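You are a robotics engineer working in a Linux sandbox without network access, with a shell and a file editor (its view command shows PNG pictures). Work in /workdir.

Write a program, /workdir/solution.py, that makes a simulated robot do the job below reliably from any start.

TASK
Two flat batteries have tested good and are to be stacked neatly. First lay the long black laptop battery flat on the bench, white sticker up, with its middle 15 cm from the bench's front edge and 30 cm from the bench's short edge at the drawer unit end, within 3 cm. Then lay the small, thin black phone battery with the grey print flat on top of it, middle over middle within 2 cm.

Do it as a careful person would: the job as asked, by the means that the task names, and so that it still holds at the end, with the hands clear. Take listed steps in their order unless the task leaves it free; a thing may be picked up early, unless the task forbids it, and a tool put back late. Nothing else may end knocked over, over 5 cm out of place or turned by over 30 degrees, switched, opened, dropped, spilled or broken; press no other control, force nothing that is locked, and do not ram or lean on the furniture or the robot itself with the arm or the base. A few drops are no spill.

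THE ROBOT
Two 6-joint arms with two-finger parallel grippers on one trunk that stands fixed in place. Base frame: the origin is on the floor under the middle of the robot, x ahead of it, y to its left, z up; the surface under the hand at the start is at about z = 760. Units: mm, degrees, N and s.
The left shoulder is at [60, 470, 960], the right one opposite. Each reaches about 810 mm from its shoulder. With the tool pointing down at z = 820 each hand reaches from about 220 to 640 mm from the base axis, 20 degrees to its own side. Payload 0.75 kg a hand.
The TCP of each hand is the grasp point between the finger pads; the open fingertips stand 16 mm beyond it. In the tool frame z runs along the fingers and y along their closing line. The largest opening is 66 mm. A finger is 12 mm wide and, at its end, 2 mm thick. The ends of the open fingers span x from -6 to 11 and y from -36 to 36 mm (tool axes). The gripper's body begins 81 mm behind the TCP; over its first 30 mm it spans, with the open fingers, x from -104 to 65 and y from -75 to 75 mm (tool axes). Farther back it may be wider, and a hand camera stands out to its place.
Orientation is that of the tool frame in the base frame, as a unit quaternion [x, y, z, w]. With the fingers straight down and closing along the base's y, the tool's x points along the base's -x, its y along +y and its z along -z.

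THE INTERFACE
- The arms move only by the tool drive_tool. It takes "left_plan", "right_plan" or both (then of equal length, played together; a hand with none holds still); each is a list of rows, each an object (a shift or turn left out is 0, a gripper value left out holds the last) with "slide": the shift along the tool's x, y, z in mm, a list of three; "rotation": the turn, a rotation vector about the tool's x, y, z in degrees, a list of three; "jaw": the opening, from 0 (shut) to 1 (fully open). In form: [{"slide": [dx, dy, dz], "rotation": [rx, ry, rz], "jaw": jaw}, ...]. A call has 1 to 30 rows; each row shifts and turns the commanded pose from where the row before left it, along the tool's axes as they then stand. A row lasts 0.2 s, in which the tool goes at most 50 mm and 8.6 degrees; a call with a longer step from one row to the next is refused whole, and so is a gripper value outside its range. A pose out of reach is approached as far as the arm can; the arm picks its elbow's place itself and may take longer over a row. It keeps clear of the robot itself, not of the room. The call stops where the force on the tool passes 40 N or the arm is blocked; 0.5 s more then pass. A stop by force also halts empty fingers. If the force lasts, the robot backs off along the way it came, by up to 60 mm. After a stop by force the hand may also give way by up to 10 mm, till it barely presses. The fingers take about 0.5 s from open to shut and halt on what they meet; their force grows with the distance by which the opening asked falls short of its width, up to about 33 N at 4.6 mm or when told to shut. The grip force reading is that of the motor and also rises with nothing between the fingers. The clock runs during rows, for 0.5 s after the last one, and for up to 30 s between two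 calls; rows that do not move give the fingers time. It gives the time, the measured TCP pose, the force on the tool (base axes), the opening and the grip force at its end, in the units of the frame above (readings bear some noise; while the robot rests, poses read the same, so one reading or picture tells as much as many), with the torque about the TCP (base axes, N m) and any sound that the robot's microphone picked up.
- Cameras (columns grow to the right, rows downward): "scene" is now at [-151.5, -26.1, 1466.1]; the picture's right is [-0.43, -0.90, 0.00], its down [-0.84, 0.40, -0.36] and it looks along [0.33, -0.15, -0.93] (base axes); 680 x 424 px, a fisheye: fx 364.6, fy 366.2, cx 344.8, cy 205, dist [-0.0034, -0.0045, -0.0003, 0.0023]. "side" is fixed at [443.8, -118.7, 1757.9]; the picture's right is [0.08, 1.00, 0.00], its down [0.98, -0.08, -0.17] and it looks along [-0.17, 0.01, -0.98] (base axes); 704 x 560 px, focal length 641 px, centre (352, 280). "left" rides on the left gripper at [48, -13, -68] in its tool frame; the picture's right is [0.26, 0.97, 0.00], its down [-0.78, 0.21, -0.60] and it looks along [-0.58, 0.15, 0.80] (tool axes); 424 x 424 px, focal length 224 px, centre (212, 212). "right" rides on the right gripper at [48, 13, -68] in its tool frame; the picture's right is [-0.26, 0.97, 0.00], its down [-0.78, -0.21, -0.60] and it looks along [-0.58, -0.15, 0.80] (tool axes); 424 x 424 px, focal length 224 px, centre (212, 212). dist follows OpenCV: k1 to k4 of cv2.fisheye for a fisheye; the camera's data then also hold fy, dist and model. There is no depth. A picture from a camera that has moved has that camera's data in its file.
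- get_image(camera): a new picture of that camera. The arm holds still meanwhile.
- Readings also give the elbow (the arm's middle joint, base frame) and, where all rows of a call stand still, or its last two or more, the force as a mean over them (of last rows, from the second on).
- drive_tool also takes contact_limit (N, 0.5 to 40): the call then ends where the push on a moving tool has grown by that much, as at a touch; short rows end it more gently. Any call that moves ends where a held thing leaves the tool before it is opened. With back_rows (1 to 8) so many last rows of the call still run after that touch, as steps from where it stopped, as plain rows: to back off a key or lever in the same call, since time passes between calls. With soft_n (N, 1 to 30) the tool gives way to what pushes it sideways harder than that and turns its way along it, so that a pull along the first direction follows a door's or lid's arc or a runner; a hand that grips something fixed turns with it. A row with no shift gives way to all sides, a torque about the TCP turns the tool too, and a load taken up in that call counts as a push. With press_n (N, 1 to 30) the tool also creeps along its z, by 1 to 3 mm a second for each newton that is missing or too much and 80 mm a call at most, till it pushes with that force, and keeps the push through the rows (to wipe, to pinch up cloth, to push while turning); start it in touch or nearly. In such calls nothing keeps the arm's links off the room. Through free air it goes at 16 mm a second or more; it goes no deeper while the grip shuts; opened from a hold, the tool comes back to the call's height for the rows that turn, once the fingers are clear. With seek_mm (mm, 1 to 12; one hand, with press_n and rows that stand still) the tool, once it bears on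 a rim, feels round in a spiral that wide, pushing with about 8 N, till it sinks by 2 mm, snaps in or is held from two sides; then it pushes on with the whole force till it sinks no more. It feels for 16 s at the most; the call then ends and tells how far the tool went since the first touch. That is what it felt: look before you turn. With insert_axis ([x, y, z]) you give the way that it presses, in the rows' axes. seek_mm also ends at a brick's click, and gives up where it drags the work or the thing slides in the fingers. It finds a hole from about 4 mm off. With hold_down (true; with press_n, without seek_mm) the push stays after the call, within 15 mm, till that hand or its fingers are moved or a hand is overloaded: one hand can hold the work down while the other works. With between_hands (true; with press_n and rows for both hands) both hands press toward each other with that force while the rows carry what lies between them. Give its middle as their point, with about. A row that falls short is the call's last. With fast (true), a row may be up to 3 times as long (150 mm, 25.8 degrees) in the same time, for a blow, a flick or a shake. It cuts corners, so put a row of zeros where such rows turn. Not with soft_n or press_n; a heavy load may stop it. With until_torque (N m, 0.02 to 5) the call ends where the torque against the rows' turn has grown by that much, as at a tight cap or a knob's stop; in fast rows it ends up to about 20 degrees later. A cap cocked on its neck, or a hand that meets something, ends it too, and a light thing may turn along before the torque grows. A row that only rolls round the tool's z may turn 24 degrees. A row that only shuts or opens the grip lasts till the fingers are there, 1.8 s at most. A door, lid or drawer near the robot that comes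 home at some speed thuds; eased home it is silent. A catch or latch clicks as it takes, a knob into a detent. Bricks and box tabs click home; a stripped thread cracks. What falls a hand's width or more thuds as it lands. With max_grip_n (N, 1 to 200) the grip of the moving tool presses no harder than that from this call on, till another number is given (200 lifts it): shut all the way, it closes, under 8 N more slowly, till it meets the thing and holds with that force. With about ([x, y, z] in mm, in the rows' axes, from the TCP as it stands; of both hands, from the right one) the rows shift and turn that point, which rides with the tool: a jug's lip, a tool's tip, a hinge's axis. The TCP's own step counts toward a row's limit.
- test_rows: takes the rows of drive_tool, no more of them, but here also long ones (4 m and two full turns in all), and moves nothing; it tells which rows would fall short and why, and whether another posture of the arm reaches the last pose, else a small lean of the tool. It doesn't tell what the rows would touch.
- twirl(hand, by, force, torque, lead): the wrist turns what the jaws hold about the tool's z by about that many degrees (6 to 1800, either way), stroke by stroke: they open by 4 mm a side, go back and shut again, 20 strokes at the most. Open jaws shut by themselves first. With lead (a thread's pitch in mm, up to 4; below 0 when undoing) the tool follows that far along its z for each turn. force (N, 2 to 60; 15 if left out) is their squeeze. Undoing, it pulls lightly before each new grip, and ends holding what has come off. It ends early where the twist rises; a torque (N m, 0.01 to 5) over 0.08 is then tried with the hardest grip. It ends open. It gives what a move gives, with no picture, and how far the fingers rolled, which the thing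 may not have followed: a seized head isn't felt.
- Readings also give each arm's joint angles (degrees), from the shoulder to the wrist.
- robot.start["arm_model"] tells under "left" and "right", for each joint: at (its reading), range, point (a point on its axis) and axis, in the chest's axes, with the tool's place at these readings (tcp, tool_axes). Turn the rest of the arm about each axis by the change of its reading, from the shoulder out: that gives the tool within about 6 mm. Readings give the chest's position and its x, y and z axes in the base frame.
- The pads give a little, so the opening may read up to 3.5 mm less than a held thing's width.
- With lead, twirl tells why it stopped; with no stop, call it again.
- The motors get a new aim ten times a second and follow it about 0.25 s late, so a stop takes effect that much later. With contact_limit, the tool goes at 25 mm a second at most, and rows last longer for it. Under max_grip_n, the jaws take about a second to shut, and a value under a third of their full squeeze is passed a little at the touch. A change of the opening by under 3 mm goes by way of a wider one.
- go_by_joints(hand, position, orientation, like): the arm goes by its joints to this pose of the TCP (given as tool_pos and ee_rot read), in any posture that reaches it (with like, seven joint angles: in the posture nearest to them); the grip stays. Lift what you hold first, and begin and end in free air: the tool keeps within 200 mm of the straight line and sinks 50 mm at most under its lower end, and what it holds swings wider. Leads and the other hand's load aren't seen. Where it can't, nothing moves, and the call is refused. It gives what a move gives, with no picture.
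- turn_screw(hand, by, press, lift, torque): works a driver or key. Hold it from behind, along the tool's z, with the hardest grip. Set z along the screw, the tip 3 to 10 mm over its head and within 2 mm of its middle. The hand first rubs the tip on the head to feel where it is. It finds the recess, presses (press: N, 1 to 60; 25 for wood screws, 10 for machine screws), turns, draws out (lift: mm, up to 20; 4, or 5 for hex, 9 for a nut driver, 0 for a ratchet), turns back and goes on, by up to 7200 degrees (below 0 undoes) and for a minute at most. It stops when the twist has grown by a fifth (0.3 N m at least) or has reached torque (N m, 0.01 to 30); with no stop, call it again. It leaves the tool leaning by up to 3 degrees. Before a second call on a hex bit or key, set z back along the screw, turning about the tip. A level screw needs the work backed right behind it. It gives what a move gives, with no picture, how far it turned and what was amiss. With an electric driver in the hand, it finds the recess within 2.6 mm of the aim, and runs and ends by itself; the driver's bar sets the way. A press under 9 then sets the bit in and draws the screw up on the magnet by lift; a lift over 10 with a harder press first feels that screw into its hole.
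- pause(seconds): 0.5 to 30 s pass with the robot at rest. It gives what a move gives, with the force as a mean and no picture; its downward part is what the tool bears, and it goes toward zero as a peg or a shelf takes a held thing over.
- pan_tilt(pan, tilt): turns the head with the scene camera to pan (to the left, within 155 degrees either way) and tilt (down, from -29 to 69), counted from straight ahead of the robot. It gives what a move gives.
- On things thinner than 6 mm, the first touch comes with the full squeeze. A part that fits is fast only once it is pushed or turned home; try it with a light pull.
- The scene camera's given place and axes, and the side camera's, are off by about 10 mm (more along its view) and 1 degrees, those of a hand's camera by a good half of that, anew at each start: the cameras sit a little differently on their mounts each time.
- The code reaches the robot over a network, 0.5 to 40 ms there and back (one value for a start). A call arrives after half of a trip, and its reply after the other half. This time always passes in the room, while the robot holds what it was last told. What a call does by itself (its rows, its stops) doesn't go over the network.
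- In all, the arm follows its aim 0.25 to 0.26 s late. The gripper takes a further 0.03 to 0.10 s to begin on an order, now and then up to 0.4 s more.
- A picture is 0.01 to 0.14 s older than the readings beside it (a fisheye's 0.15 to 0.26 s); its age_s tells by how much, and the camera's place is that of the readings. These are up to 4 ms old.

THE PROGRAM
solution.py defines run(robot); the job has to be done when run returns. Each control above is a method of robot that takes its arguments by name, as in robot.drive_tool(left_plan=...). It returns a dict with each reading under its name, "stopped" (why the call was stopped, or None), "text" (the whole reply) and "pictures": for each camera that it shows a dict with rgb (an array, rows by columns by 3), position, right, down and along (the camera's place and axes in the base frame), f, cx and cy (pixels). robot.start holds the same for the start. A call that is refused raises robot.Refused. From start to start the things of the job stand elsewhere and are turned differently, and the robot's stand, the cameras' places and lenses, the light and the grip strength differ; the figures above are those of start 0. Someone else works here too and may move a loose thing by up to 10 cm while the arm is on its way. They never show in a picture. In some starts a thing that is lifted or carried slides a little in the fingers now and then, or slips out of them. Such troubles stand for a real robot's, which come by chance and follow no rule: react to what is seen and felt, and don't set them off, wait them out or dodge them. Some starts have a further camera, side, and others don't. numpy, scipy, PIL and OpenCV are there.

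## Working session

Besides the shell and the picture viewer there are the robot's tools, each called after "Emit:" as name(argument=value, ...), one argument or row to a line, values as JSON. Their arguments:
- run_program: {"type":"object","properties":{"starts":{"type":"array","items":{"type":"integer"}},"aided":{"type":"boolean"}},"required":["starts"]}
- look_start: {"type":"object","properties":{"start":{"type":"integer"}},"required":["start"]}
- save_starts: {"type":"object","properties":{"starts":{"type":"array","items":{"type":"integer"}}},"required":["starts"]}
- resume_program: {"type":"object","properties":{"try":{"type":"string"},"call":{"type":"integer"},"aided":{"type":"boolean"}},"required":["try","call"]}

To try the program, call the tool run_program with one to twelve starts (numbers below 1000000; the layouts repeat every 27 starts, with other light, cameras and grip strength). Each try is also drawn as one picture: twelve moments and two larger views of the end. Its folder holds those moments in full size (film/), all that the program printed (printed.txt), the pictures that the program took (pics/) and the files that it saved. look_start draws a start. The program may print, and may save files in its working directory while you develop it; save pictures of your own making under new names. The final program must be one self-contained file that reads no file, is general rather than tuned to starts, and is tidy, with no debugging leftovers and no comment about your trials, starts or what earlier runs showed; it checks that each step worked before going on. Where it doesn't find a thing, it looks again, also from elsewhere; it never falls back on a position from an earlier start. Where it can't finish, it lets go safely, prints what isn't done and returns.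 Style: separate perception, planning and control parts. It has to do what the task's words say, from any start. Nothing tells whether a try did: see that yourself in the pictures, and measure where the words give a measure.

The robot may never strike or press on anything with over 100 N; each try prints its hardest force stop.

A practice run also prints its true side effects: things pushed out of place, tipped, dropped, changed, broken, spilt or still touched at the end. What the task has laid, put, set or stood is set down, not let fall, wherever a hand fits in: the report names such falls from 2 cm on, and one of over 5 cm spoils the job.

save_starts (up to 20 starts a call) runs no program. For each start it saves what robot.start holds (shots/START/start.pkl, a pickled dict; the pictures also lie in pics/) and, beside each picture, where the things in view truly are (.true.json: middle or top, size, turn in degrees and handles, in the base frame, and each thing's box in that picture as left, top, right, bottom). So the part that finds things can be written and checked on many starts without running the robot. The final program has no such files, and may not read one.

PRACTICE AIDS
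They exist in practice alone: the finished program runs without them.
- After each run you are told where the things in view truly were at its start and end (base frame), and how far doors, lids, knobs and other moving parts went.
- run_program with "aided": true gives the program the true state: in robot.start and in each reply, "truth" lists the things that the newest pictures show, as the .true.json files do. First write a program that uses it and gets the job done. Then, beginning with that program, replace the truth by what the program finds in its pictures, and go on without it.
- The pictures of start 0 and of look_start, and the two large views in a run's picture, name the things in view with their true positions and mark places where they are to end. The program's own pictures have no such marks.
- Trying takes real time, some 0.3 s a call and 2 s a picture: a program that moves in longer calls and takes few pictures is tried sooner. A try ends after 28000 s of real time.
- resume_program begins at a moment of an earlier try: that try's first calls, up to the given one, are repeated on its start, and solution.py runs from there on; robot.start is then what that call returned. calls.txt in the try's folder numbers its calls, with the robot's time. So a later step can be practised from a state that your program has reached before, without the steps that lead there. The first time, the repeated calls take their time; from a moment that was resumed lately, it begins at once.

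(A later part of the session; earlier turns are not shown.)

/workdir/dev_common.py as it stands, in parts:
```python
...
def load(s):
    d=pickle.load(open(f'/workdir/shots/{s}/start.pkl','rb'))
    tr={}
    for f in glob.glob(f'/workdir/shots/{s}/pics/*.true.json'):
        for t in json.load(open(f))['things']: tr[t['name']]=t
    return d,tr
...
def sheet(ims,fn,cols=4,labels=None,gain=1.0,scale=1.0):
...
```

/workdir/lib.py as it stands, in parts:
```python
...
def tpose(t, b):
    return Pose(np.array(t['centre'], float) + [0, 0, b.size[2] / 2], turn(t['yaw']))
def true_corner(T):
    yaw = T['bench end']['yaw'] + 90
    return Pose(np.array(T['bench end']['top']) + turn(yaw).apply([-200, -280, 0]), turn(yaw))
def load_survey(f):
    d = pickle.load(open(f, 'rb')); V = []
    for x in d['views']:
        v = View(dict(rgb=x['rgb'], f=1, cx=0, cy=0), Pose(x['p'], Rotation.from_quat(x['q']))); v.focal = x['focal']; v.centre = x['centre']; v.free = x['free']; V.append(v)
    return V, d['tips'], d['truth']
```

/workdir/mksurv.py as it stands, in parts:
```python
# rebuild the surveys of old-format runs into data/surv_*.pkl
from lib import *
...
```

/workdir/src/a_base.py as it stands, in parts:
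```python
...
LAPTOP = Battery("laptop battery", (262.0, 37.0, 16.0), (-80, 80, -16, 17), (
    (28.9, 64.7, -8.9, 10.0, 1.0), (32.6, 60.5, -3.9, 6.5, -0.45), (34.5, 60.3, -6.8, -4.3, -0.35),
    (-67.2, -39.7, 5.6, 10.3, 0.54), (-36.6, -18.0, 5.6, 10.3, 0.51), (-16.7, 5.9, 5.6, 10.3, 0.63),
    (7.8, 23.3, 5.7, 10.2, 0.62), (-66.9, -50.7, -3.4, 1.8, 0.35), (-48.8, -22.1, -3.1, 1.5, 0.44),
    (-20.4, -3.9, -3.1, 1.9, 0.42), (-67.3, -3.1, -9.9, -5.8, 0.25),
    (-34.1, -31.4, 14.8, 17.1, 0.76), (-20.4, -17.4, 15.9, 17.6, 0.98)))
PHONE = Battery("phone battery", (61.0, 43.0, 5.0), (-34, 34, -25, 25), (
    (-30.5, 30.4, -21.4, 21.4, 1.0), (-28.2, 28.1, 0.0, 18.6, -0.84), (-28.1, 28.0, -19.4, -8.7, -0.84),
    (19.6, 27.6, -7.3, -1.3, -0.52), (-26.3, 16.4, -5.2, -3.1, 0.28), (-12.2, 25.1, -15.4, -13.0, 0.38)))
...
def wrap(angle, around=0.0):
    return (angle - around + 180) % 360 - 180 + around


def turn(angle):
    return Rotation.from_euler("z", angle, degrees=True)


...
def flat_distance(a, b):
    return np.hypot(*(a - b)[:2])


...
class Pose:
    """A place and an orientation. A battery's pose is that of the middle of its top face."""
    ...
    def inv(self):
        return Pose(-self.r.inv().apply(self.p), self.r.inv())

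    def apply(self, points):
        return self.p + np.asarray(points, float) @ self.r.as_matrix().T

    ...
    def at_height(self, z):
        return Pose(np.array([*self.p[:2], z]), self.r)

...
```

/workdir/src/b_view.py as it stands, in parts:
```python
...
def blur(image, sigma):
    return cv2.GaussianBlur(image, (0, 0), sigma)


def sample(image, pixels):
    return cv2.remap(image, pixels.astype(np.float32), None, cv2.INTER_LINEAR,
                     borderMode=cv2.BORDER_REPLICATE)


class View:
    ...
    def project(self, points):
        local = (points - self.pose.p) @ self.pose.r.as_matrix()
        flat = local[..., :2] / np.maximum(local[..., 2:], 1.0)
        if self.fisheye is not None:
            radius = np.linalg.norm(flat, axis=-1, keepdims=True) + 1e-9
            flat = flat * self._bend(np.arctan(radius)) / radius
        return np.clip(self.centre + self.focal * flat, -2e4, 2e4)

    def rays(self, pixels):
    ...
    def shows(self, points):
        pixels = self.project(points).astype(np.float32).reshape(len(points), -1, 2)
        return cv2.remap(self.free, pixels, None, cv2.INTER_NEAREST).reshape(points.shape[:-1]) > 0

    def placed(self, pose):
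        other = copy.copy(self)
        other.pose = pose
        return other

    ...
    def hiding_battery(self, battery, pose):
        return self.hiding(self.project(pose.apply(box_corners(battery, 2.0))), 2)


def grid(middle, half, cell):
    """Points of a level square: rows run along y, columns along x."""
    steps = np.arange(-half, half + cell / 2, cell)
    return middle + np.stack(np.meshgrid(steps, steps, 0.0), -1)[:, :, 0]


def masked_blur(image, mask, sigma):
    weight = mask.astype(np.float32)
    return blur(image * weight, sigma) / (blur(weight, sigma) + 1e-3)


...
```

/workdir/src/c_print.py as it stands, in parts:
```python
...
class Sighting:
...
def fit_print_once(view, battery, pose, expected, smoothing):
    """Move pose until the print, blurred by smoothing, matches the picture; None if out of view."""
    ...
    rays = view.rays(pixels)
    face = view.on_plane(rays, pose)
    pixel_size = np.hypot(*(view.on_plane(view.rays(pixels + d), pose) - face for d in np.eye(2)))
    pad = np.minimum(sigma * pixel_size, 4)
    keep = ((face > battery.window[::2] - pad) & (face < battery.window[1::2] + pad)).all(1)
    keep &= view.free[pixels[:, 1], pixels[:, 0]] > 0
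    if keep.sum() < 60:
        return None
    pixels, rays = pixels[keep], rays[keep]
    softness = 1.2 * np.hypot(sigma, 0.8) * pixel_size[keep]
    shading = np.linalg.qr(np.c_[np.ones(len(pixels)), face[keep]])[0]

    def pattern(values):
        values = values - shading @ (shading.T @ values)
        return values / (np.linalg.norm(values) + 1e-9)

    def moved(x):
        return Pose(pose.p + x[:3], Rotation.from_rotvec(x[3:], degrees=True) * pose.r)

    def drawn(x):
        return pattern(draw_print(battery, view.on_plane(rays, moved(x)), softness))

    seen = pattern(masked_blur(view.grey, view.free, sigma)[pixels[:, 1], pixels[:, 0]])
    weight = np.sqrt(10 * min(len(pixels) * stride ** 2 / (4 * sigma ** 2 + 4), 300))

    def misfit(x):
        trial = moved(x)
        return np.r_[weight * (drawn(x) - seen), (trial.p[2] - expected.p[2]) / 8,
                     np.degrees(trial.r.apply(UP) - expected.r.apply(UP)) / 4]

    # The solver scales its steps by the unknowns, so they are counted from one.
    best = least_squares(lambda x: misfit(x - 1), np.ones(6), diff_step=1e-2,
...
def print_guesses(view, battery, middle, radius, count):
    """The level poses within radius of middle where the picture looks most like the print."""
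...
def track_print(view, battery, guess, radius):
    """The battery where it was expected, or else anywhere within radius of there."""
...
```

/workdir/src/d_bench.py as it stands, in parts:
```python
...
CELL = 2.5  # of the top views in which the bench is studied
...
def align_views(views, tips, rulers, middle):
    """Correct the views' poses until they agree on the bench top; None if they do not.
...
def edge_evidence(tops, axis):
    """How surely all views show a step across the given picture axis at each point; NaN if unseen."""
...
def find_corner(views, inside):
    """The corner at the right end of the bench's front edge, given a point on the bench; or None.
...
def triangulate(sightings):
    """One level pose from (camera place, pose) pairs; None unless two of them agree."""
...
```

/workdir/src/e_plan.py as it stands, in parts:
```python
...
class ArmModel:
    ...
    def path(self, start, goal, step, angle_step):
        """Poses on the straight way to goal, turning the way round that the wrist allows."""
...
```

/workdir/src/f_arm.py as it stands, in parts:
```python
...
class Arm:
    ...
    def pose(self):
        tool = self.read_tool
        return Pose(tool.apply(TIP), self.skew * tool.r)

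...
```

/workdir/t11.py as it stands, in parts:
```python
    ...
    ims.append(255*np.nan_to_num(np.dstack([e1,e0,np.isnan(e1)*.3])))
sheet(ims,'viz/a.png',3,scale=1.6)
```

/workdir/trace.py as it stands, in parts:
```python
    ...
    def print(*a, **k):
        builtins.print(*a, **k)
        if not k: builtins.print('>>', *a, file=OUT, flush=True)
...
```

```bash
cd /workdir && cat > t13.py <<'EOF'
# align all surveys (cached) 
from lib import *
def aligned(f):
    c=f.replace('surv_','al_')
    V,tips,T=load_survey(f)
    if not os.path.exists(c):
        G={LAPTOP:tpose(T[LAPTOP.name],LAPTOP),PHONE:tpose(T[PHONE.name],PHONE)}
        S=[track_print(v.hiding_battery(PHONE,G[PHONE]),LAPTOP,G[LAPTOP],70) for v in V]
        rulers={i:V[i].project(s.pose.apply([[-80,0,0],[80,0,0]])) for i,s in enumerate(S) if s}
        A=align_views(V,tips,rulers,np.r_[np.mean(tips,0)[:2],760])
        b=triangulate([(n.pose.p,n.pose*o.pose.inv()*s.pose) for o,n,s in zip(V,A,S) if s]) if A else None
        pickle.dump((A and [(v.pose.p,v.pose.r.as_quat()) for v in A],b and (b.p,b.yaw)),open(c,'wb'))
    P,b=pickle.load(open(c,'rb'))
    if not b: return None,None,T
    return [v.placed(Pose(p,Rotation.from_quat(q))) for v,(p,q) in zip(V,P)],Pose(b[0],turn(b[1])),T
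if __name__=='__main__':
  for f in sorted(glob.glob('data/surv_*')):
    A,b,T=aligned(f)
    if not A: print(f,'none'); continue
    C=true_corner(T); B=tpose(T[LAPTOP.name],LAPTOP)
    c=find_corner([v.hiding_battery(LAPTOP,b) for v in A],b.at_height(760).p)
    print(f[10:-4],'z %.0f'%b.p[2],c and (c.inv().apply(b.p)-C.inv().apply(B.p))[:2])
EOF
time python t13.py
```

```text
008_start0_000 z 777 [-1.5 -1.5]
008_start13_000 z 775 [-2.4  -1.54]
008_start15_000 z 775 [-0.5  0. ]
008_start2_000 z 774 [ 0. -1.]
008_start3_000 z 774 None
008_start7_000 z 776 [-3.11 -0.4 ]
010_start0_021 z 775 [-1.5 16. ]
010_start0_063 z 775 [27.5 -3. ]
010_start0_103 z 775 [-2.5 -1.5]
010_start0_143 z 775 [ 0.5 -1.5]
010_start0_197 z 774 [-2.  -1.5]
010_start13_021 z 772 [-4.9  -1.54]
010_start13_066 z 773 [-3.28 -2.25]
010_start13_085 z 772 [-6.74 -2.6 ]
010_start13_132 z 772 [-2.62 -0.83]
010_start13_189 z 775 [-2.62 -5.83]
010_start7_021 z 776 [-0.61 -2.9 ]
010_start7_063 z 776 [-3.33 -2.63]
010_start7_107 z 777 [-3.33 -5.13]
010_start7_154 z 777 [-2.95 -3.99]
real	1m39.404s
user	2m3.313s
sys	0m4.765s
```

```bash
cd /workdir && cat > t14.py <<'EOF'
from t13 import *
ims=[]
for f in sys.argv[1:]:
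    A,b,T=aligned(f'data/surv_{f}.pkl'); C=true_corner(T); B=tpose(T[LAPTOP.name],LAPTOP)
    C=Pose(b.p,b.r)*B.inv()*C
    C=Pose(np.r_[C.p[:2],760],C.r)
    pts=C.apply(grid(np.array([200,220,0]),350,CELL))
    tops=[(sample(np.log(blur(v.rgb,0.6)+12),v.project(pts)),v.shows(pts)) for v in A]
    for im,sh in tops: ims.append((np.exp(im)-12)*sh[...,None]*1.6)
    for ax in (0,1): ims.append(np.nan_to_num(edge_evidence(tops,ax),nan=0.15)*255)
sheet(ims,'viz/a.png',6,gain=1.2)
EOF
python t14.py 010_start0_021 010_start0_063 008_start3_000 010_start13_085
```

```text
(no output)
```

View /workdir/viz/a.png

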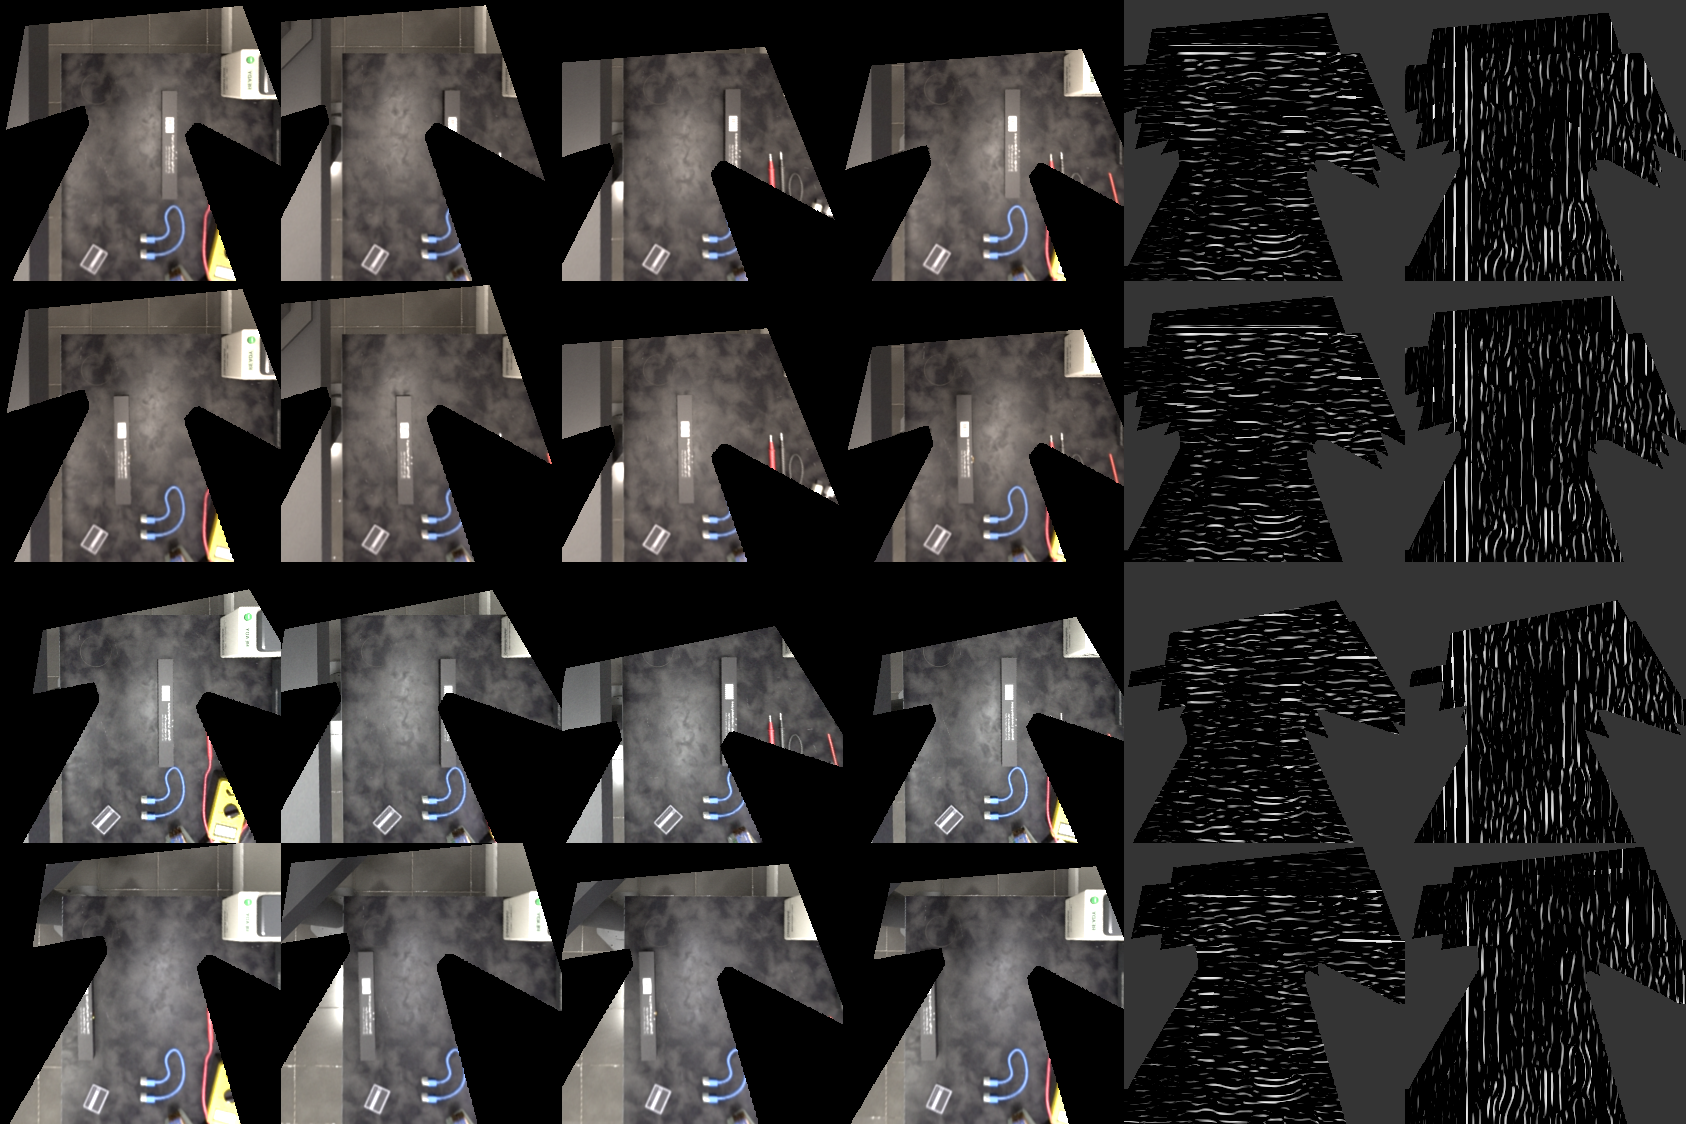

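```bash
cd /workdir && cat > t15.py <<'EOF'
from t13 import *
import matplotlib; matplotlib.use('Agg'); import matplotlib.pyplot as plt
F=sorted(glob.glob('data/surv_*')); fig,ax=plt.subplots(2,2,figsize=(16,9))
for f in F:
    A,b,T=aligned(f); C=true_corner(T); B=tpose(T[LAPTOP.name],LAPTOP)
    A=[v.hiding_battery(LAPTOP,b) for v in A]
    C0=Pose(np.r_[(b.p-B.p+C.p)[:2],760],C.r)
    for a in (0,1):
        best=None
        for dy in np.arange(-2,2.1,0.5):
            sq=grid(np.array([200,200,0]),300,CELL); pts=Pose(C0.p,C0.r*turn(dy)).apply(sq)
            tops=[(sample(np.log(blur(v.rgb,0.6)+12),v.project(pts)),v.shows(pts)) for v in A]
            e=edge_evidence(tops,1-a); e=e if a==0 else e.T
            e=e[48:180]; pr=np.nansum(e,0)/(np.isfinite(e).sum(0)+33)
            if best is None or pr[36:45].max()>best[36:45].max(): best=pr
        k=36+best[36:45].argmax(); x=(np.arange(len(best))-k)*CELL
        ax[a,0].plot(x[:120],best[:120],lw=0.7); print(f[10:-4] if a==0 else '',f'edge {best[k]:.2f} inner {best[k+3:k+50].max():.2f} outer {best[:k-2].max():.2f}',end='\n' if a else ' | ')
plt.savefig('viz/a.png')
EOF
python t15.py
```

```text
Traceback (most recent call last):
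  File "/workdir/t15.py", line 2, in <module>
    import matplotlib; matplotlib.use('Agg'); import matplotlib.pyplot as plt
    ^^^^^^^^^^^^^^^^^
ModuleNotFoundError: No module named 'matplotlib'
```

```bash
cd /workdir && sed -i '/matplotlib/d; s/; fig,ax=.*//; s/ax\[a,0\].plot(x\[:120\],best\[:120\],lw=0.7); //; /savefig/d' t15.py && python t15.py
```

```text
008_start0_000 edge 0.54 inner 0.21 outer 0.52 |  edge 0.41 inner 0.15 outer 0.33
008_start13_000 edge 0.62 inner 0.10 outer 0.12 |  edge 0.41 inner 0.12 outer 0.02
008_start15_000 edge 0.60 inner 0.27 outer 0.42 |  edge 0.33 inner 0.12 outer 0.02
008_start2_000 edge 0.56 inner 0.13 outer 0.14 |  edge 0.28 inner 0.12 outer 0.04
008_start3_000 edge 0.55 inner 0.28 outer 0.48 |  edge 0.30 inner 0.13 outer 0.02
008_start7_000 edge 0.55 inner 0.10 outer 0.05 |  edge 0.43 inner 0.14 outer 0.03
010_start0_021 edge 0.49 inner 0.21 outer 0.59 |  edge 0.41 inner 0.13 outer 0.16
010_start0_063 edge 0.47 inner 0.24 outer 0.61 |  edge 0.39 inner 0.13 outer 0.54
010_start0_103 edge 0.49 inner 0.36 outer 0.52 |  edge 0.41 inner 0.14 outer 0.60
010_start0_143 edge 0.52 inner 0.26 outer 0.61 |  edge 0.42 inner 0.13 outer 0.49
010_start0_197 edge 0.48 inner 0.36 outer 0.53 |  edge 0.40 inner 0.11 outer 0.29
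010_start13_021 edge 0.63 inner 0.15 outer 0.07 |  edge 0.35 inner 0.12 outer 0.03
010_start13_066 edge 0.61 inner 0.12 outer 0.06 |  edge 0.45 inner 0.14 outer 0.08
010_start13_085 edge 0.61 inner 0.15 outer 0.04 |  edge 0.42 inner 0.11 outer 0.04
010_start13_132 edge 0.61 inner 0.10 outer 0.06 |  edge 0.43 inner 0.11 outer 0.04
010_start13_189 edge 0.61 inner 0.11 outer 0.04 |  edge 0.37 inner 0.14 outer 0.05
010_start7_021 edge 0.60 inner 0.16 outer 0.03 |  edge 0.43 inner 0.13 outer 0.09
010_start7_063 edge 0.59 inner 0.14 outer 0.02 |  edge 0.42 inner 0.13 outer 0.05
010_start7_107 edge 0.60 inner 0.13 outer 0.03 |  edge 0.44 inner 0.14 outer 0.06
010_start7_154 edge 0.58 inner 0.15 outer 0.03 |  edge 0.41 inner 0.13 outer 0.07
```

```bash
cd /workdir && cat >> t15.py <<'EOF'
        if 'start0' in f or 'start3' in f or 'start15' in f: print('\n    ',a,k-40,' '.join('%2d'%(100*x) for x in best[k-14:k+50]))
EOF
python t15.py | grep "^    " | head -14
```

```text
     0 0  7 45 52  3  0  0  0  1  0  0  0  0  3 26 53 39  0  0  0 15 21  1  0  0  0  1  2  1  0  6 13  8  2  7  7  7  5  1  2  5  5  7  9  3  4  9  6  2  2  5  4  3  4  7  3  3  6  6  6  6  3  1  1  6
     1 2  0  0  0  0  0  0  0 33 33  1  0  0  0 33 40 18  0  0  5  6  3  9  8  0  0  2  6  6  9  9  5  0  0  4  6  7 12 14  3  8  3  1  2  4  5  4  1  5  5  4  6  1  0  3  5  3  4  4  4  9  6  0  1  5
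     0 -2  1 35 26 22  0  0  0  0  0  0  0  0  0 49 60 35  0  0  0 27  9  0  0  0  7  6  0  0  3 13 14  3  1  5  8  5  2  2  2  7  7  6  3  1  5  9  7  7  9  5  1  6  7  4  0  4  8  9  9  6  1  3  5  1
     1 2  0  0  0  0  0  0  0  0  0  0  2  0  0  0 32  9  0  0  0 11  6  2 11  4  1  0  4  4  8  7  7  3  0  0  2  2  8 10  9  5  7  4  3  3  5  4  4  2  7  6  4  4  0  0  1  4  4  3  2  4  8  4  1  2
     0 1  0 10 48 32  0  0  0  0  1  0  0  0  0 14 54 52  0  0  0 17 27  8  0  0  0  1  2  1  0  3 13  9  4  3  8 10  6  3  3  2  2  4  8  4  0  6  8  2  3  3  3  3  6  6  3  1  3  5  6  5  4  0  3  3
     1 -1  0  0  0  0  0  0  0  1  1  0  0  0  2 27 30  2  0  0 12  6  1  4  6  1  0  4  5  6 11 12  6  2  2  8  5  4 12 12  4  6  4  4  3  4  3  8  6  8  7  2  3  1  0  3  5  3  6  8  6  8  5  1  2  9
     0 -1  0  6 59 36  5  0  0  0  2  2  0  0  1 11 49 42  4  0  0 18 20  3  0  0  0  0  2  1  0 11 18 11  3  6  7  7  6  3  0  1  4  6  6  2  2  7  4  1  3  2  3  1  1  4  3  2  4  6  8  7  3  0  3  3
     1 2  0  0  0  0  2  0 13 16  1  0  0  0  0 23 41 27  0  1  5  7  5 10 10  2  0  3  5  4  9 13  9  1  0  5  4  6 11 12  5  7  4  2  2  3  5  4  2  5  5  6  4  2  0  2  5  1  5  5  4  9  7  0  1  5
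     0 -1  0 11 61 26  4  0  0  0  3  0  0  0  2 15 47 40  0  0  0 23 21  2  0  0  0  1  2  1  0 14 18  8  1  6 10 10  4  2  1  2  3  6  6  2  1  5  3  3  4  2  4  0  3  5  2  1  5  5  8  5  0  0  0  2
     1 1  0  0  0  0  0  0 54 15 50  0  0  0  0 22 39 29  0  0  4  9  4  8 11  5  0  2  6  4  7 11 10  4  0  4  5  4 12 12  4  9  7  2  4  2  5  6  7  4  7  4  4  1  0  3  4  5  2  4  3  8  7  2  4  4
     0 -1  0  8 51 50  6  1  0  0  3  0  0  0  0 10 49 45 11  0  0  7 36  6  0  0  0  0  1  2  1  8 16 12  3  6 10  6  4  2  3  3  2  5  7  3  3  6  4  4  3  3  0  0  0  1  2  3  8  9 10  9  3  0  0  1
     1 1  1  0  0  0  0  0 44 14 59  0  0  0  0 14 41 36  1  0  1  9  5  6 12  7  0  1  5  5  6 11 10  5  0  2  5  6 11 14  8  4  7  3  4  3  5  5  8  6  8  5  3  3  1  1  7  5  1  5  4  6 10  3  2  3
     0 -1  0  8 60 22  4  0  0  0  3  0  0  0  0 17 52 42  0  0  0 13 25  3  0  0  0  0  2  1  0 10 15  9  3  6  8  5  3  2  2  3  2  5  7  3  3  6  4  3  3  2  3  2  0  4  3  2  4  5  5  4  2  0  0  0
     1 1  0  0  0  0  0  0 19 49  0  0  0  0  0 32 41 26  1  1  9  8  5  9 12  3  0  2  4  3  8 12 10  3  0  4  6  4 10 12  3  8  6  2  3  4  5  7  6  7  8  3  4  1  0  0  5  3  3  4  3  9  8  1  3  5
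```

```bash
cd /workdir && cat > t16.py <<'EOF'
from t13 import *
def agreement(tops, axis):
    """How alike the views show the mottling along the given picture axis at each point; NaN if unseen."""
    lines = []
    for image, shown in tops:
        def smooth(v, s):
            sig = (0.01, s) if axis == 0 else (s, 0.01)
            return cv2.GaussianBlur(v.astype(np.float32), (0, 0), sigmaX=sig[0], sigmaY=sig[1])
        g = image.mean(-1) * shown
        d = (smooth(g, 1.0) / (smooth(shown, 1.0)+1e-3) - smooth(g, 6) / (smooth(shown, 6)+1e-3)) * shown
        lines.append(np.where(shown, d / (np.sqrt(smooth(d * d, 10)) + 0.005), np.nan))
    prods = np.array([a * b for a, b in itertools.combinations(lines, 2)])
    n = np.isfinite(prods).sum(0)
    return np.where(n > 0, np.nansum(prods, 0) / np.maximum(n, 1), np.nan)
for f in sorted(glob.glob('data/surv_*'))[:13]:
    A,b,T=aligned(f); C=true_corner(T); B=tpose(T[LAPTOP.name],LAPTOP)
    A=[v.hiding_battery(LAPTOP,b) for v in A]
    C0=Pose(np.r_[(b.p-B.p+C.p)[:2],760],C.r)
    for a in (0,1):
        best=None
        for dy in np.arange(-2,2.1,0.5):
            sq=grid(np.array([200,200,0]),300,CELL); pts=Pose(C0.p,C0.r*turn(dy)).apply(sq)
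            tops=[(sample(np.log(blur(v.rgb,0.6)+12),v.project(pts)),v.shows(pts)) for v in A]
            e=edge_evidence(tops,1-a); e=e if a==0 else e.T
            e=e[48:180]; pr=np.nansum(e,0)/(np.isfinite(e).sum(0)+33)
            if best is None or pr[36:45].max()>best[36:45].max(): best=pr; bt=tops
        k=36+best[36:45].argmax()
        e=agreement(bt,a); e=e if a==0 else e.T; e=e[48:180]; pr=np.nansum(e,0)/(np.isfinite(e).sum(0)+10)
        print(f[14:-4].ljust(12),a,' '.join('%3d'%(100*x) for x in pr[k-16:k]),'|',' '.join('%3d'%(100*x) for x in pr[k:k+14]))
EOF
python t16.py
```

```text
start0_000   0   1  -4  -4   2   4  11   8   4   2   3   6   5   2   2   3   2 |   9  36  60  62  59  60  64  64  66  66  65  61  63  66
start0_000   1  -5 -14  -8  -5  -1 -11  -9  -3  14  -6 -21  -6   1   3   9   0 |  54  65  64  62  64  64  63  62  63  67  65  64  63  63
start13_000  0  21  29  29  32  24  24  25  28  33  31  29  31  28  21  19  14 |  32  51  55  51  50  54  58  64  68  67  66  66  64  67
start13_000  1 -11  -6 -11 -13  -7  -8   0  -2   6  14  19  21  20  22  22  19 |  19  53  67  67  66  65  65  64  65  66  70  69  69  69
start15_000  0  -3  -3  -3   0  -8 -13  -6   2   1   5  11   7   8   1  10  35 |  47  54  53  57  60  65  67  66  59  62  64  63  61  65
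start15_000  1   6   9   1 -11 -10  -5  -2 -12  -8   0  12  -8   0  -4   3   5 |   1  60  65  64  61  62  63  62  61  65  66  65  62  60
start2_000   0  18   7  20  27  28  19  25  25  18  16  20  18  23  27   9   8 |  48  53  55  52  52  58  56  63  67  65  56  49  55  63
start2_000   1  12  17   1   0  -4 -11  -6   3 -10 -16  -6  -4   4  -5   8   9 |   0  36  64  64  61  60  57  60  63  63  68  67  66  65
start3_000   0 -10  -4   9   5   7  22  28  25  18   9   8  12   7   9   0  -5 | -18  56  62  62  64  63  70  68  66  69  63  60  61  65
start3_000   1   0 -41 -27  -7  -3  -9  -1 -10  -9  -1 -19 -23 -24  -7  -2 -12 |  65  74  73  72  71  67  67  64  66  67  64  66  64  65
start7_000   0   3   0   7  19  27  29  30  34  41  42  38  35  31  28  19  14 |  44  68  71  73  72  75  74  73  74  72  66  62  68  69
start7_000   1   6   0   1  -5   0  -5  -1 -17 -25 -22 -20 -10  -3  -1   5  13 |  23  72  73  72  68  72  70  66  66  67  66  66  64  64
start0_021   0  -2  -3  -4   3   5  -2   1   0  -1   1  -1  -2   1   0  -2   1 |   0  28  63  64  63  63  65  65  66  66  60  53  55  58
start0_021   1  -8 -16  -7 -11 -10 -10  -5  10  -1 -13  -5  -3  -1  -2  -3   2 |  39  66  66  65  66  66  64  63  63  68  67  64  64  65
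start0_063   0  -9  -2   0   7  -5 -10  -4   2   1   2   2   0   0   0  -2  -5 |  -4  46  60  60  62  64  64  65  66  67  60  51  52  57
start0_063   1  -9 -18 -12 -12  -5  -3  -7  -6  -8  -9   1  -1   8   4   0   2 |  36  68  68  65  65  65  65  63  63  67  68  65  64  64
start0_103   0  -6   5  -5   0   0  -3  -3   0  -1   0   1   0   2   2   0   0 |  -9  10  53  60  61  61  66  66  67  66  66  61  53  55
start0_103   1 -11  -7  -9  -5 -11  -9  -3  -6 -14 -16  -2  11   5   6   2   4 |  14  67  67  67  65  67  66  63  63  66  69  66  64  63
start0_143   0  -3  -3  -1  -1  -6   0  -1   0   2   1   3   1   0   0  -1  -4 |  -1  37  58  62  61  64  67  66  67  68  65  58  54  56
start0_143   1  -3 -12  -5  -7  -6  -4   1  14  -6  -6  -1  17  16   5   2   7 |  47  68  67  66  66  66  65  63  63  68  68  65  64  64
start0_197   0   0   5  -3  -8  -3  -4  -6  -3   2   3   0   2   1   2   3   1 |  -6   2  56  63  62  64  68  67  66  68  66  60  55  54
start0_197   1 -10 -12 -11  -6  -5 -11  -4   2  -3  -3   9   5   9   7  -2  -5 |  23  65  66  66  66  67  64  63  63  67  66  65  64  63
start13_021  0  19  21  15  16  18  16  20  28  28  28  27  28  29  29  28  20 |  29  51  53  54  54  52  56  58  60  55  50  48  51  56
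start13_021  1  10  12  13   9  11  10  14  12  11  14  18  21  23  22  19  12 |  41  67  67  66  65  64  63  63  65  69  69  68  66  68
start13_066  0  26  18  16  19  19  26  27  27  16  16  21  22  21  24  28  21 |  26  27  50  52  50  55  55  59  60  58  57  54  53  53
start13_066  1   6   8   8   9   9   7   8  13  14  11   9  12  17  21  18  17 |  36  68  67  65  65  66  64  65  65  67  67  68  67  67
```

```bash
cd /workdir && cat > t17.py <<'EOF'
from t13 import *
ims=[]
for f in ('010_start0_197','010_start13_189','010_start7_154','010_start7_107'):
    V,tips,T=load_survey(f'data/surv_{f}.pkl'); g=tpose(T[PHONE.name],PHONE)
    for v in V:
        out=[]
        for G in itertools.islice(print_guesses(v,PHONE,g.p,140,5),5):
            for flip in (0,180):
                s=Sighting(Pose(G.p,G.r*turn(flip)),0); sc=[]
                for sm in (3.,1.5,.6):
                    s=s and fit_print_once(v,PHONE,s.pose,G,sm); sc.append(s and round(s.score,2))
                if flat_distance(G.p,g.p)<35: out.append((np.round(G.p-g.p)[:2].tolist(),round(wrap(G.yaw+flip-g.yaw)),[float(x or 0) for x in sc]))
        print(f,out)
        ims.append(sample(v.rgb,v.project(g.apply(grid(np.zeros(3),90,0.6)))))
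sheet(ims,'viz/a.png',4,gain=1.0)
EOF
python t17.py
```

```text
010_start0_197 [([30.0, -10.0], -3, [0.85, 0.74, 0.7]), ([30.0, -10.0], 177, [0.72, 0.63, 0.58]), ([14.0, -10.0], 177, [0.43, 0.38, 0.34]), ([14.0, -10.0], -3, [0.19, 0.18, 0.21]), ([30.0, 6.0], -3, [0.83, 0.81, 0.71]), ([30.0, 6.0], 177, [0.71, 0.69, 0.66])]
010_start0_197 [([32.0, -2.0], -3, [0.85, 0.73, 0.69]), ([32.0, -2.0], 177, [0.67, 0.66, 0.6]), ([18.0, -0.0], 177, [0.57, 0.42, 0.37]), ([18.0, -0.0], -3, [0.28, 0.18, 0.16])]
010_start0_197 [([30.0, -0.0], -3, [0.84, 0.73, 0.69]), ([30.0, -0.0], 177, [0.67, 0.66, 0.58]), ([28.0, -14.0], -3, [0.67, 0.64, 0.59]), ([28.0, -14.0], 177, [0.64, 0.63, 0.59]), ([30.0, 16.0], -3, [0.79, 0.79, 0.72]), ([30.0, 16.0], 177, [0.69, 0.69, 0.63]), ([14.0, -0.0], 177, [0.48, 0.36, 0.33]), ([14.0, -0.0], -3, [0.16, 0.14, 0.14])]
010_start0_197 [([28.0, -4.0], -3, [0.88, 0.78, 0.72]), ([28.0, -4.0], 177, [0.74, 0.67, 0.59]), ([12.0, -4.0], 177, [0.45, 0.35, 0.3]), ([12.0, -4.0], -3, [0.2, 0.17, 0.17]), ([26.0, -18.0], -3, [0.72, 0.69, 0.63]), ([26.0, -18.0], 177, [0.74, 0.62, 0.58]), ([28.0, 12.0], -3, [0.83, 0.82, 0.69]), ([28.0, 12.0], 177, [0.71, 0.68, 0.65])]
010_start13_189 [([8.0, -2.0], -2, [0.87, 0.74, 0.69]), ([8.0, -2.0], 178, [0.73, 0.64, 0.57]), ([18.0, 8.0], -2, [0.85, 0.77, 0.67]), ([18.0, 8.0], 178, [0.74, 0.77, 0.77]), ([18.0, -12.0], 178, [0.5, 0.38, 0.34]), ([18.0, -12.0], -2, [0.31, 0.2, 0.21]), ([-2.0, -12.0], -2, [0.68, 0.61, 0.57]), ([-2.0, -12.0], 178, [0.68, 0.61, 0.54])]
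010_start13_189 [([10.0, 2.0], -2, [0.88, 0.77, 0.73]), ([10.0, 2.0], 178, [0.73, 0.69, 0.66]), ([20.0, 12.0], -2, [0.81, 0.77, 0.73]), ([20.0, 12.0], 178, [0.7, 0.8, 0.77]), ([20.0, -10.0], 178, [0.5, 0.41, 0.36]), ([20.0, -10.0], -2, [0.22, 0.2, 0.23])]
010_start13_189 [([8.0, -0.0], -2, [0.84, 0.75, 0.7]), ([8.0, -0.0], 178, [0.71, 0.68, 0.64]), ([18.0, 10.0], -2, [0.82, 0.76, 0.66]), ([18.0, 10.0], 178, [0.72, 0.83, 0.79]), ([20.0, -10.0], 178, [0.48, 0.39, 0.35]), ([20.0, -10.0], -2, [0.19, 0.2, 0.22])]
010_start13_189 [([6.0, -2.0], -2, [0.85, 0.73, 0.68]), ([6.0, -2.0], 178, [0.73, 0.66, 0.6]), ([16.0, 8.0], -2, [0.84, 0.77, 0.67]), ([16.0, 8.0], 178, [0.75, 0.79, 0.77]), ([18.0, -12.0], 178, [0.47, 0.4, 0.37]), ([18.0, -12.0], -2, [0.28, 0.21, 0.22]), ([-4.0, -12.0], -2, [0.68, 0.6, 0.56]), ([-4.0, -12.0], 178, [0.68, 0.63, 0.57]), ([-14.0, -30.0], 15, [0.68, 0.56, 0.5]), ([-14.0, -30.0], -165, [0.56, 0.52, 0.43])]
010_start7_154 [([-6.0, 26.0], 1, [0.86, 0.83, 0.86]), ([-6.0, 26.0], -179, [0.61, 0.83, 0.55])]
010_start7_154 [([-18.0, 30.0], 1, [0.86, 0.81, 0.9]), ([-18.0, 30.0], -179, [0.63, 0.46, 0.41]), ([-8.0, 20.0], 1, [0.84, 0.75, 0.9]), ([-8.0, 20.0], -179, [0.62, 0.86, 0.54])]
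010_start7_154 [([-16.0, 28.0], 1, [0.86, 0.77, 0.84]), ([-16.0, 28.0], -179, [0.65, 0.69, 0.76]), ([-6.0, 18.0], 1, [0.82, 0.77, 0.84]), ([-6.0, 18.0], -179, [0.6, 0.72, 0.55])]
010_start7_154 [([-14.0, 30.0], 1, [0.87, 0.82, 0.9]), ([-14.0, 30.0], -179, [0.69, 0.82, 0.84]), ([-4.0, 20.0], 1, [0.85, 0.82, 0.9]), ([-4.0, 20.0], -179, [0.63, 0.71, 0.51])]
010_start7_107 []
010_start7_107 []
010_start7_107 [([-18.0, 30.0], -4, [0.94, 0.94, 0.95]), ([-18.0, 30.0], 176, [0.76, 0.85, 0.85])]
010_start7_107 []
```

View /workdir/viz/a.png

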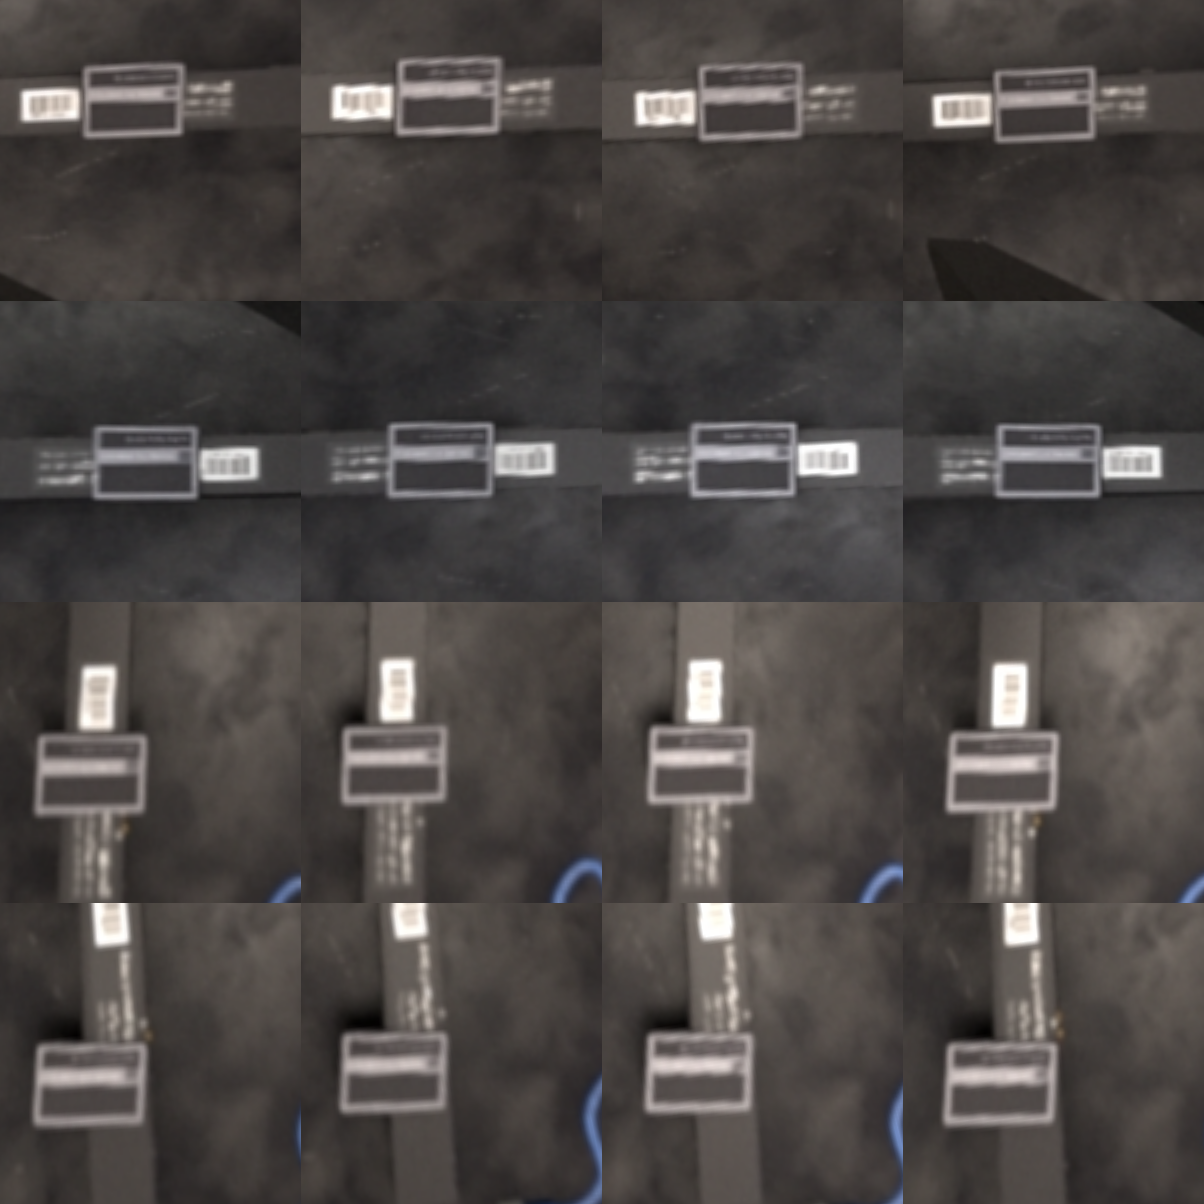

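```bash
cd /workdir && python - <<'EOF'
import re
s=open('src/c_print.py').read()
s=s.replace('''    pixels, rays = pixels[keep], rays[keep]
    softness = 1.2 * np.hypot(sigma, 0.8) * pixel_size[keep]
    shading = np.linalg.qr(np.c_[np.ones(len(pixels)), face[keep]])[0]
''','''    pixels, rays, face = pixels[keep], rays[keep], face[keep]
    softness = 1.2 * np.hypot(sigma, 0.8) * pixel_size[keep]
    shading = np.linalg.qr(np.c_[np.ones(len(pixels)), face])[0]
''')
s=s.replace('''    seen = pattern(masked_blur(view.grey, view.free, sigma)[pixels[:, 1], pixels[:, 0]])
''','''    # Whatever lies beside the print must not outshine it.
    capped = np.minimum(view.grey, np.percentile(view.grey[pixels[:, 1], pixels[:, 0]], battery.cap))
    seen = pattern(masked_blur(capped, view.free, sigma)[pixels[:, 1], pixels[:, 0]])
''')
open('src/c_print.py','w').write(s)
EOF
cat > t18.py <<'EOF'
from t13 import *
import dataclasses
D=[]
for f in ('010_start0_197','010_start13_189','010_start7_154','010_start7_107','010_start7_021','010_start0_021','010_start13_021'):
    V,tips,T=load_survey(f'data/surv_{f}.pkl'); g=tpose(T[PHONE.name],PHONE)
    for v in V[::2]:
        G=[G for G in print_guesses(v,PHONE,g.p,60,1)][0]
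        G=Pose(G.p,G.r*turn(180*(abs(wrap(G.yaw-g.yaw))>90)))
        D.append((v,G))
for win in ((-34,34,-25,25),(-32,32,-23,23),(-30,30,-21,21),(-28,28,-19,19)):
  for cap in (100,95,90,85):
    B=dataclasses.replace(PHONE,window=win); object.__setattr__(B,'cap',cap)
    out=[];o2=[]
    for v,G in D:
      for flip in (0,180):
        s=Sighting(Pose(G.p,G.r*turn(flip)),0)
        for sm in (3.,1.5,.6): s=s and fit_print_once(v,B,s.pose,G,sm)
        (o2 if flip else out).append(s.score if s else 0)
    print(win[1],cap,np.array(out),'flip max %.2f'%max(o2))
EOF
python t18.py
```

```text
34 100 [0.7  0.69 0.69 0.7  0.86 0.84 0.96 0.95 0.97 0.97 0.97 0.97 0.97 0.96] flip max 0.90
34 95 [0.76 0.75 0.75 0.76 0.87 0.85 0.95 0.94 0.97 0.96 0.97 0.96 0.97 0.95] flip max 0.89
34 90 [0.77 0.76 0.76 0.78 0.85 0.83 0.92 0.91 0.94 0.93 0.93 0.93 0.94 0.93] flip max 0.89
34 85 [0.69 0.76 0.75 0.77 0.82 0.81 0.89 0.88 0.9  0.89 0.91 0.91 0.91 0.9 ] flip max 0.87
32 100 [0.75 0.79 0.8  0.77 0.95 0.91 0.96 0.96 0.97 0.96 0.97 0.96 0.97 0.95] flip max 0.88
32 95 [0.82 0.85 0.83 0.82 0.95 0.91 0.96 0.95 0.96 0.95 0.96 0.95 0.97 0.95] flip max 0.88
32 90 [0.81 0.84 0.85 0.82 0.93 0.88 0.93 0.92 0.95 0.93 0.93 0.92 0.93 0.92] flip max 0.87
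32 85 [0.8  0.84 0.84 0.82 0.89 0.85 0.9  0.89 0.9  0.88 0.9  0.9  0.91 0.89] flip max 0.86
30 100 [0.96 0.96 0.95 0.94 0.97 0.96 0.97 0.96 0.97 0.96 0.97 0.96 0.97 0.95] flip max 0.88
30 95 [0.95 0.95 0.94 0.93 0.97 0.96 0.97 0.96 0.97 0.96 0.96 0.95 0.97 0.95] flip max 0.88
30 90 [0.94 0.93 0.93 0.92 0.95 0.93 0.95 0.93 0.95 0.94 0.94 0.93 0.95 0.92] flip max 0.86
30 85 [0.92 0.92 0.92 0.91 0.91 0.9  0.91 0.9  0.91 0.89 0.9  0.9  0.92 0.89] flip max 0.65
28 100 [0.98 0.99 0.99 0.98 0.99 0.98 0.98 0.98 0.98 0.98 0.98 0.98 0.99 0.98] flip max 0.77
28 95 [0.98 0.98 0.99 0.98 0.99 0.98 0.98 0.98 0.98 0.98 0.98 0.98 0.99 0.98] flip max 0.77
28 90 [0.97 0.98 0.98 0.97 0.98 0.97 0.98 0.97 0.97 0.97 0.96 0.96 0.98 0.97] flip max 0.73
28 85 [0.96 0.97 0.97 0.97 0.97 0.96 0.96 0.96 0.96 0.95 0.94 0.94 0.95 0.94] flip max 0.73
```

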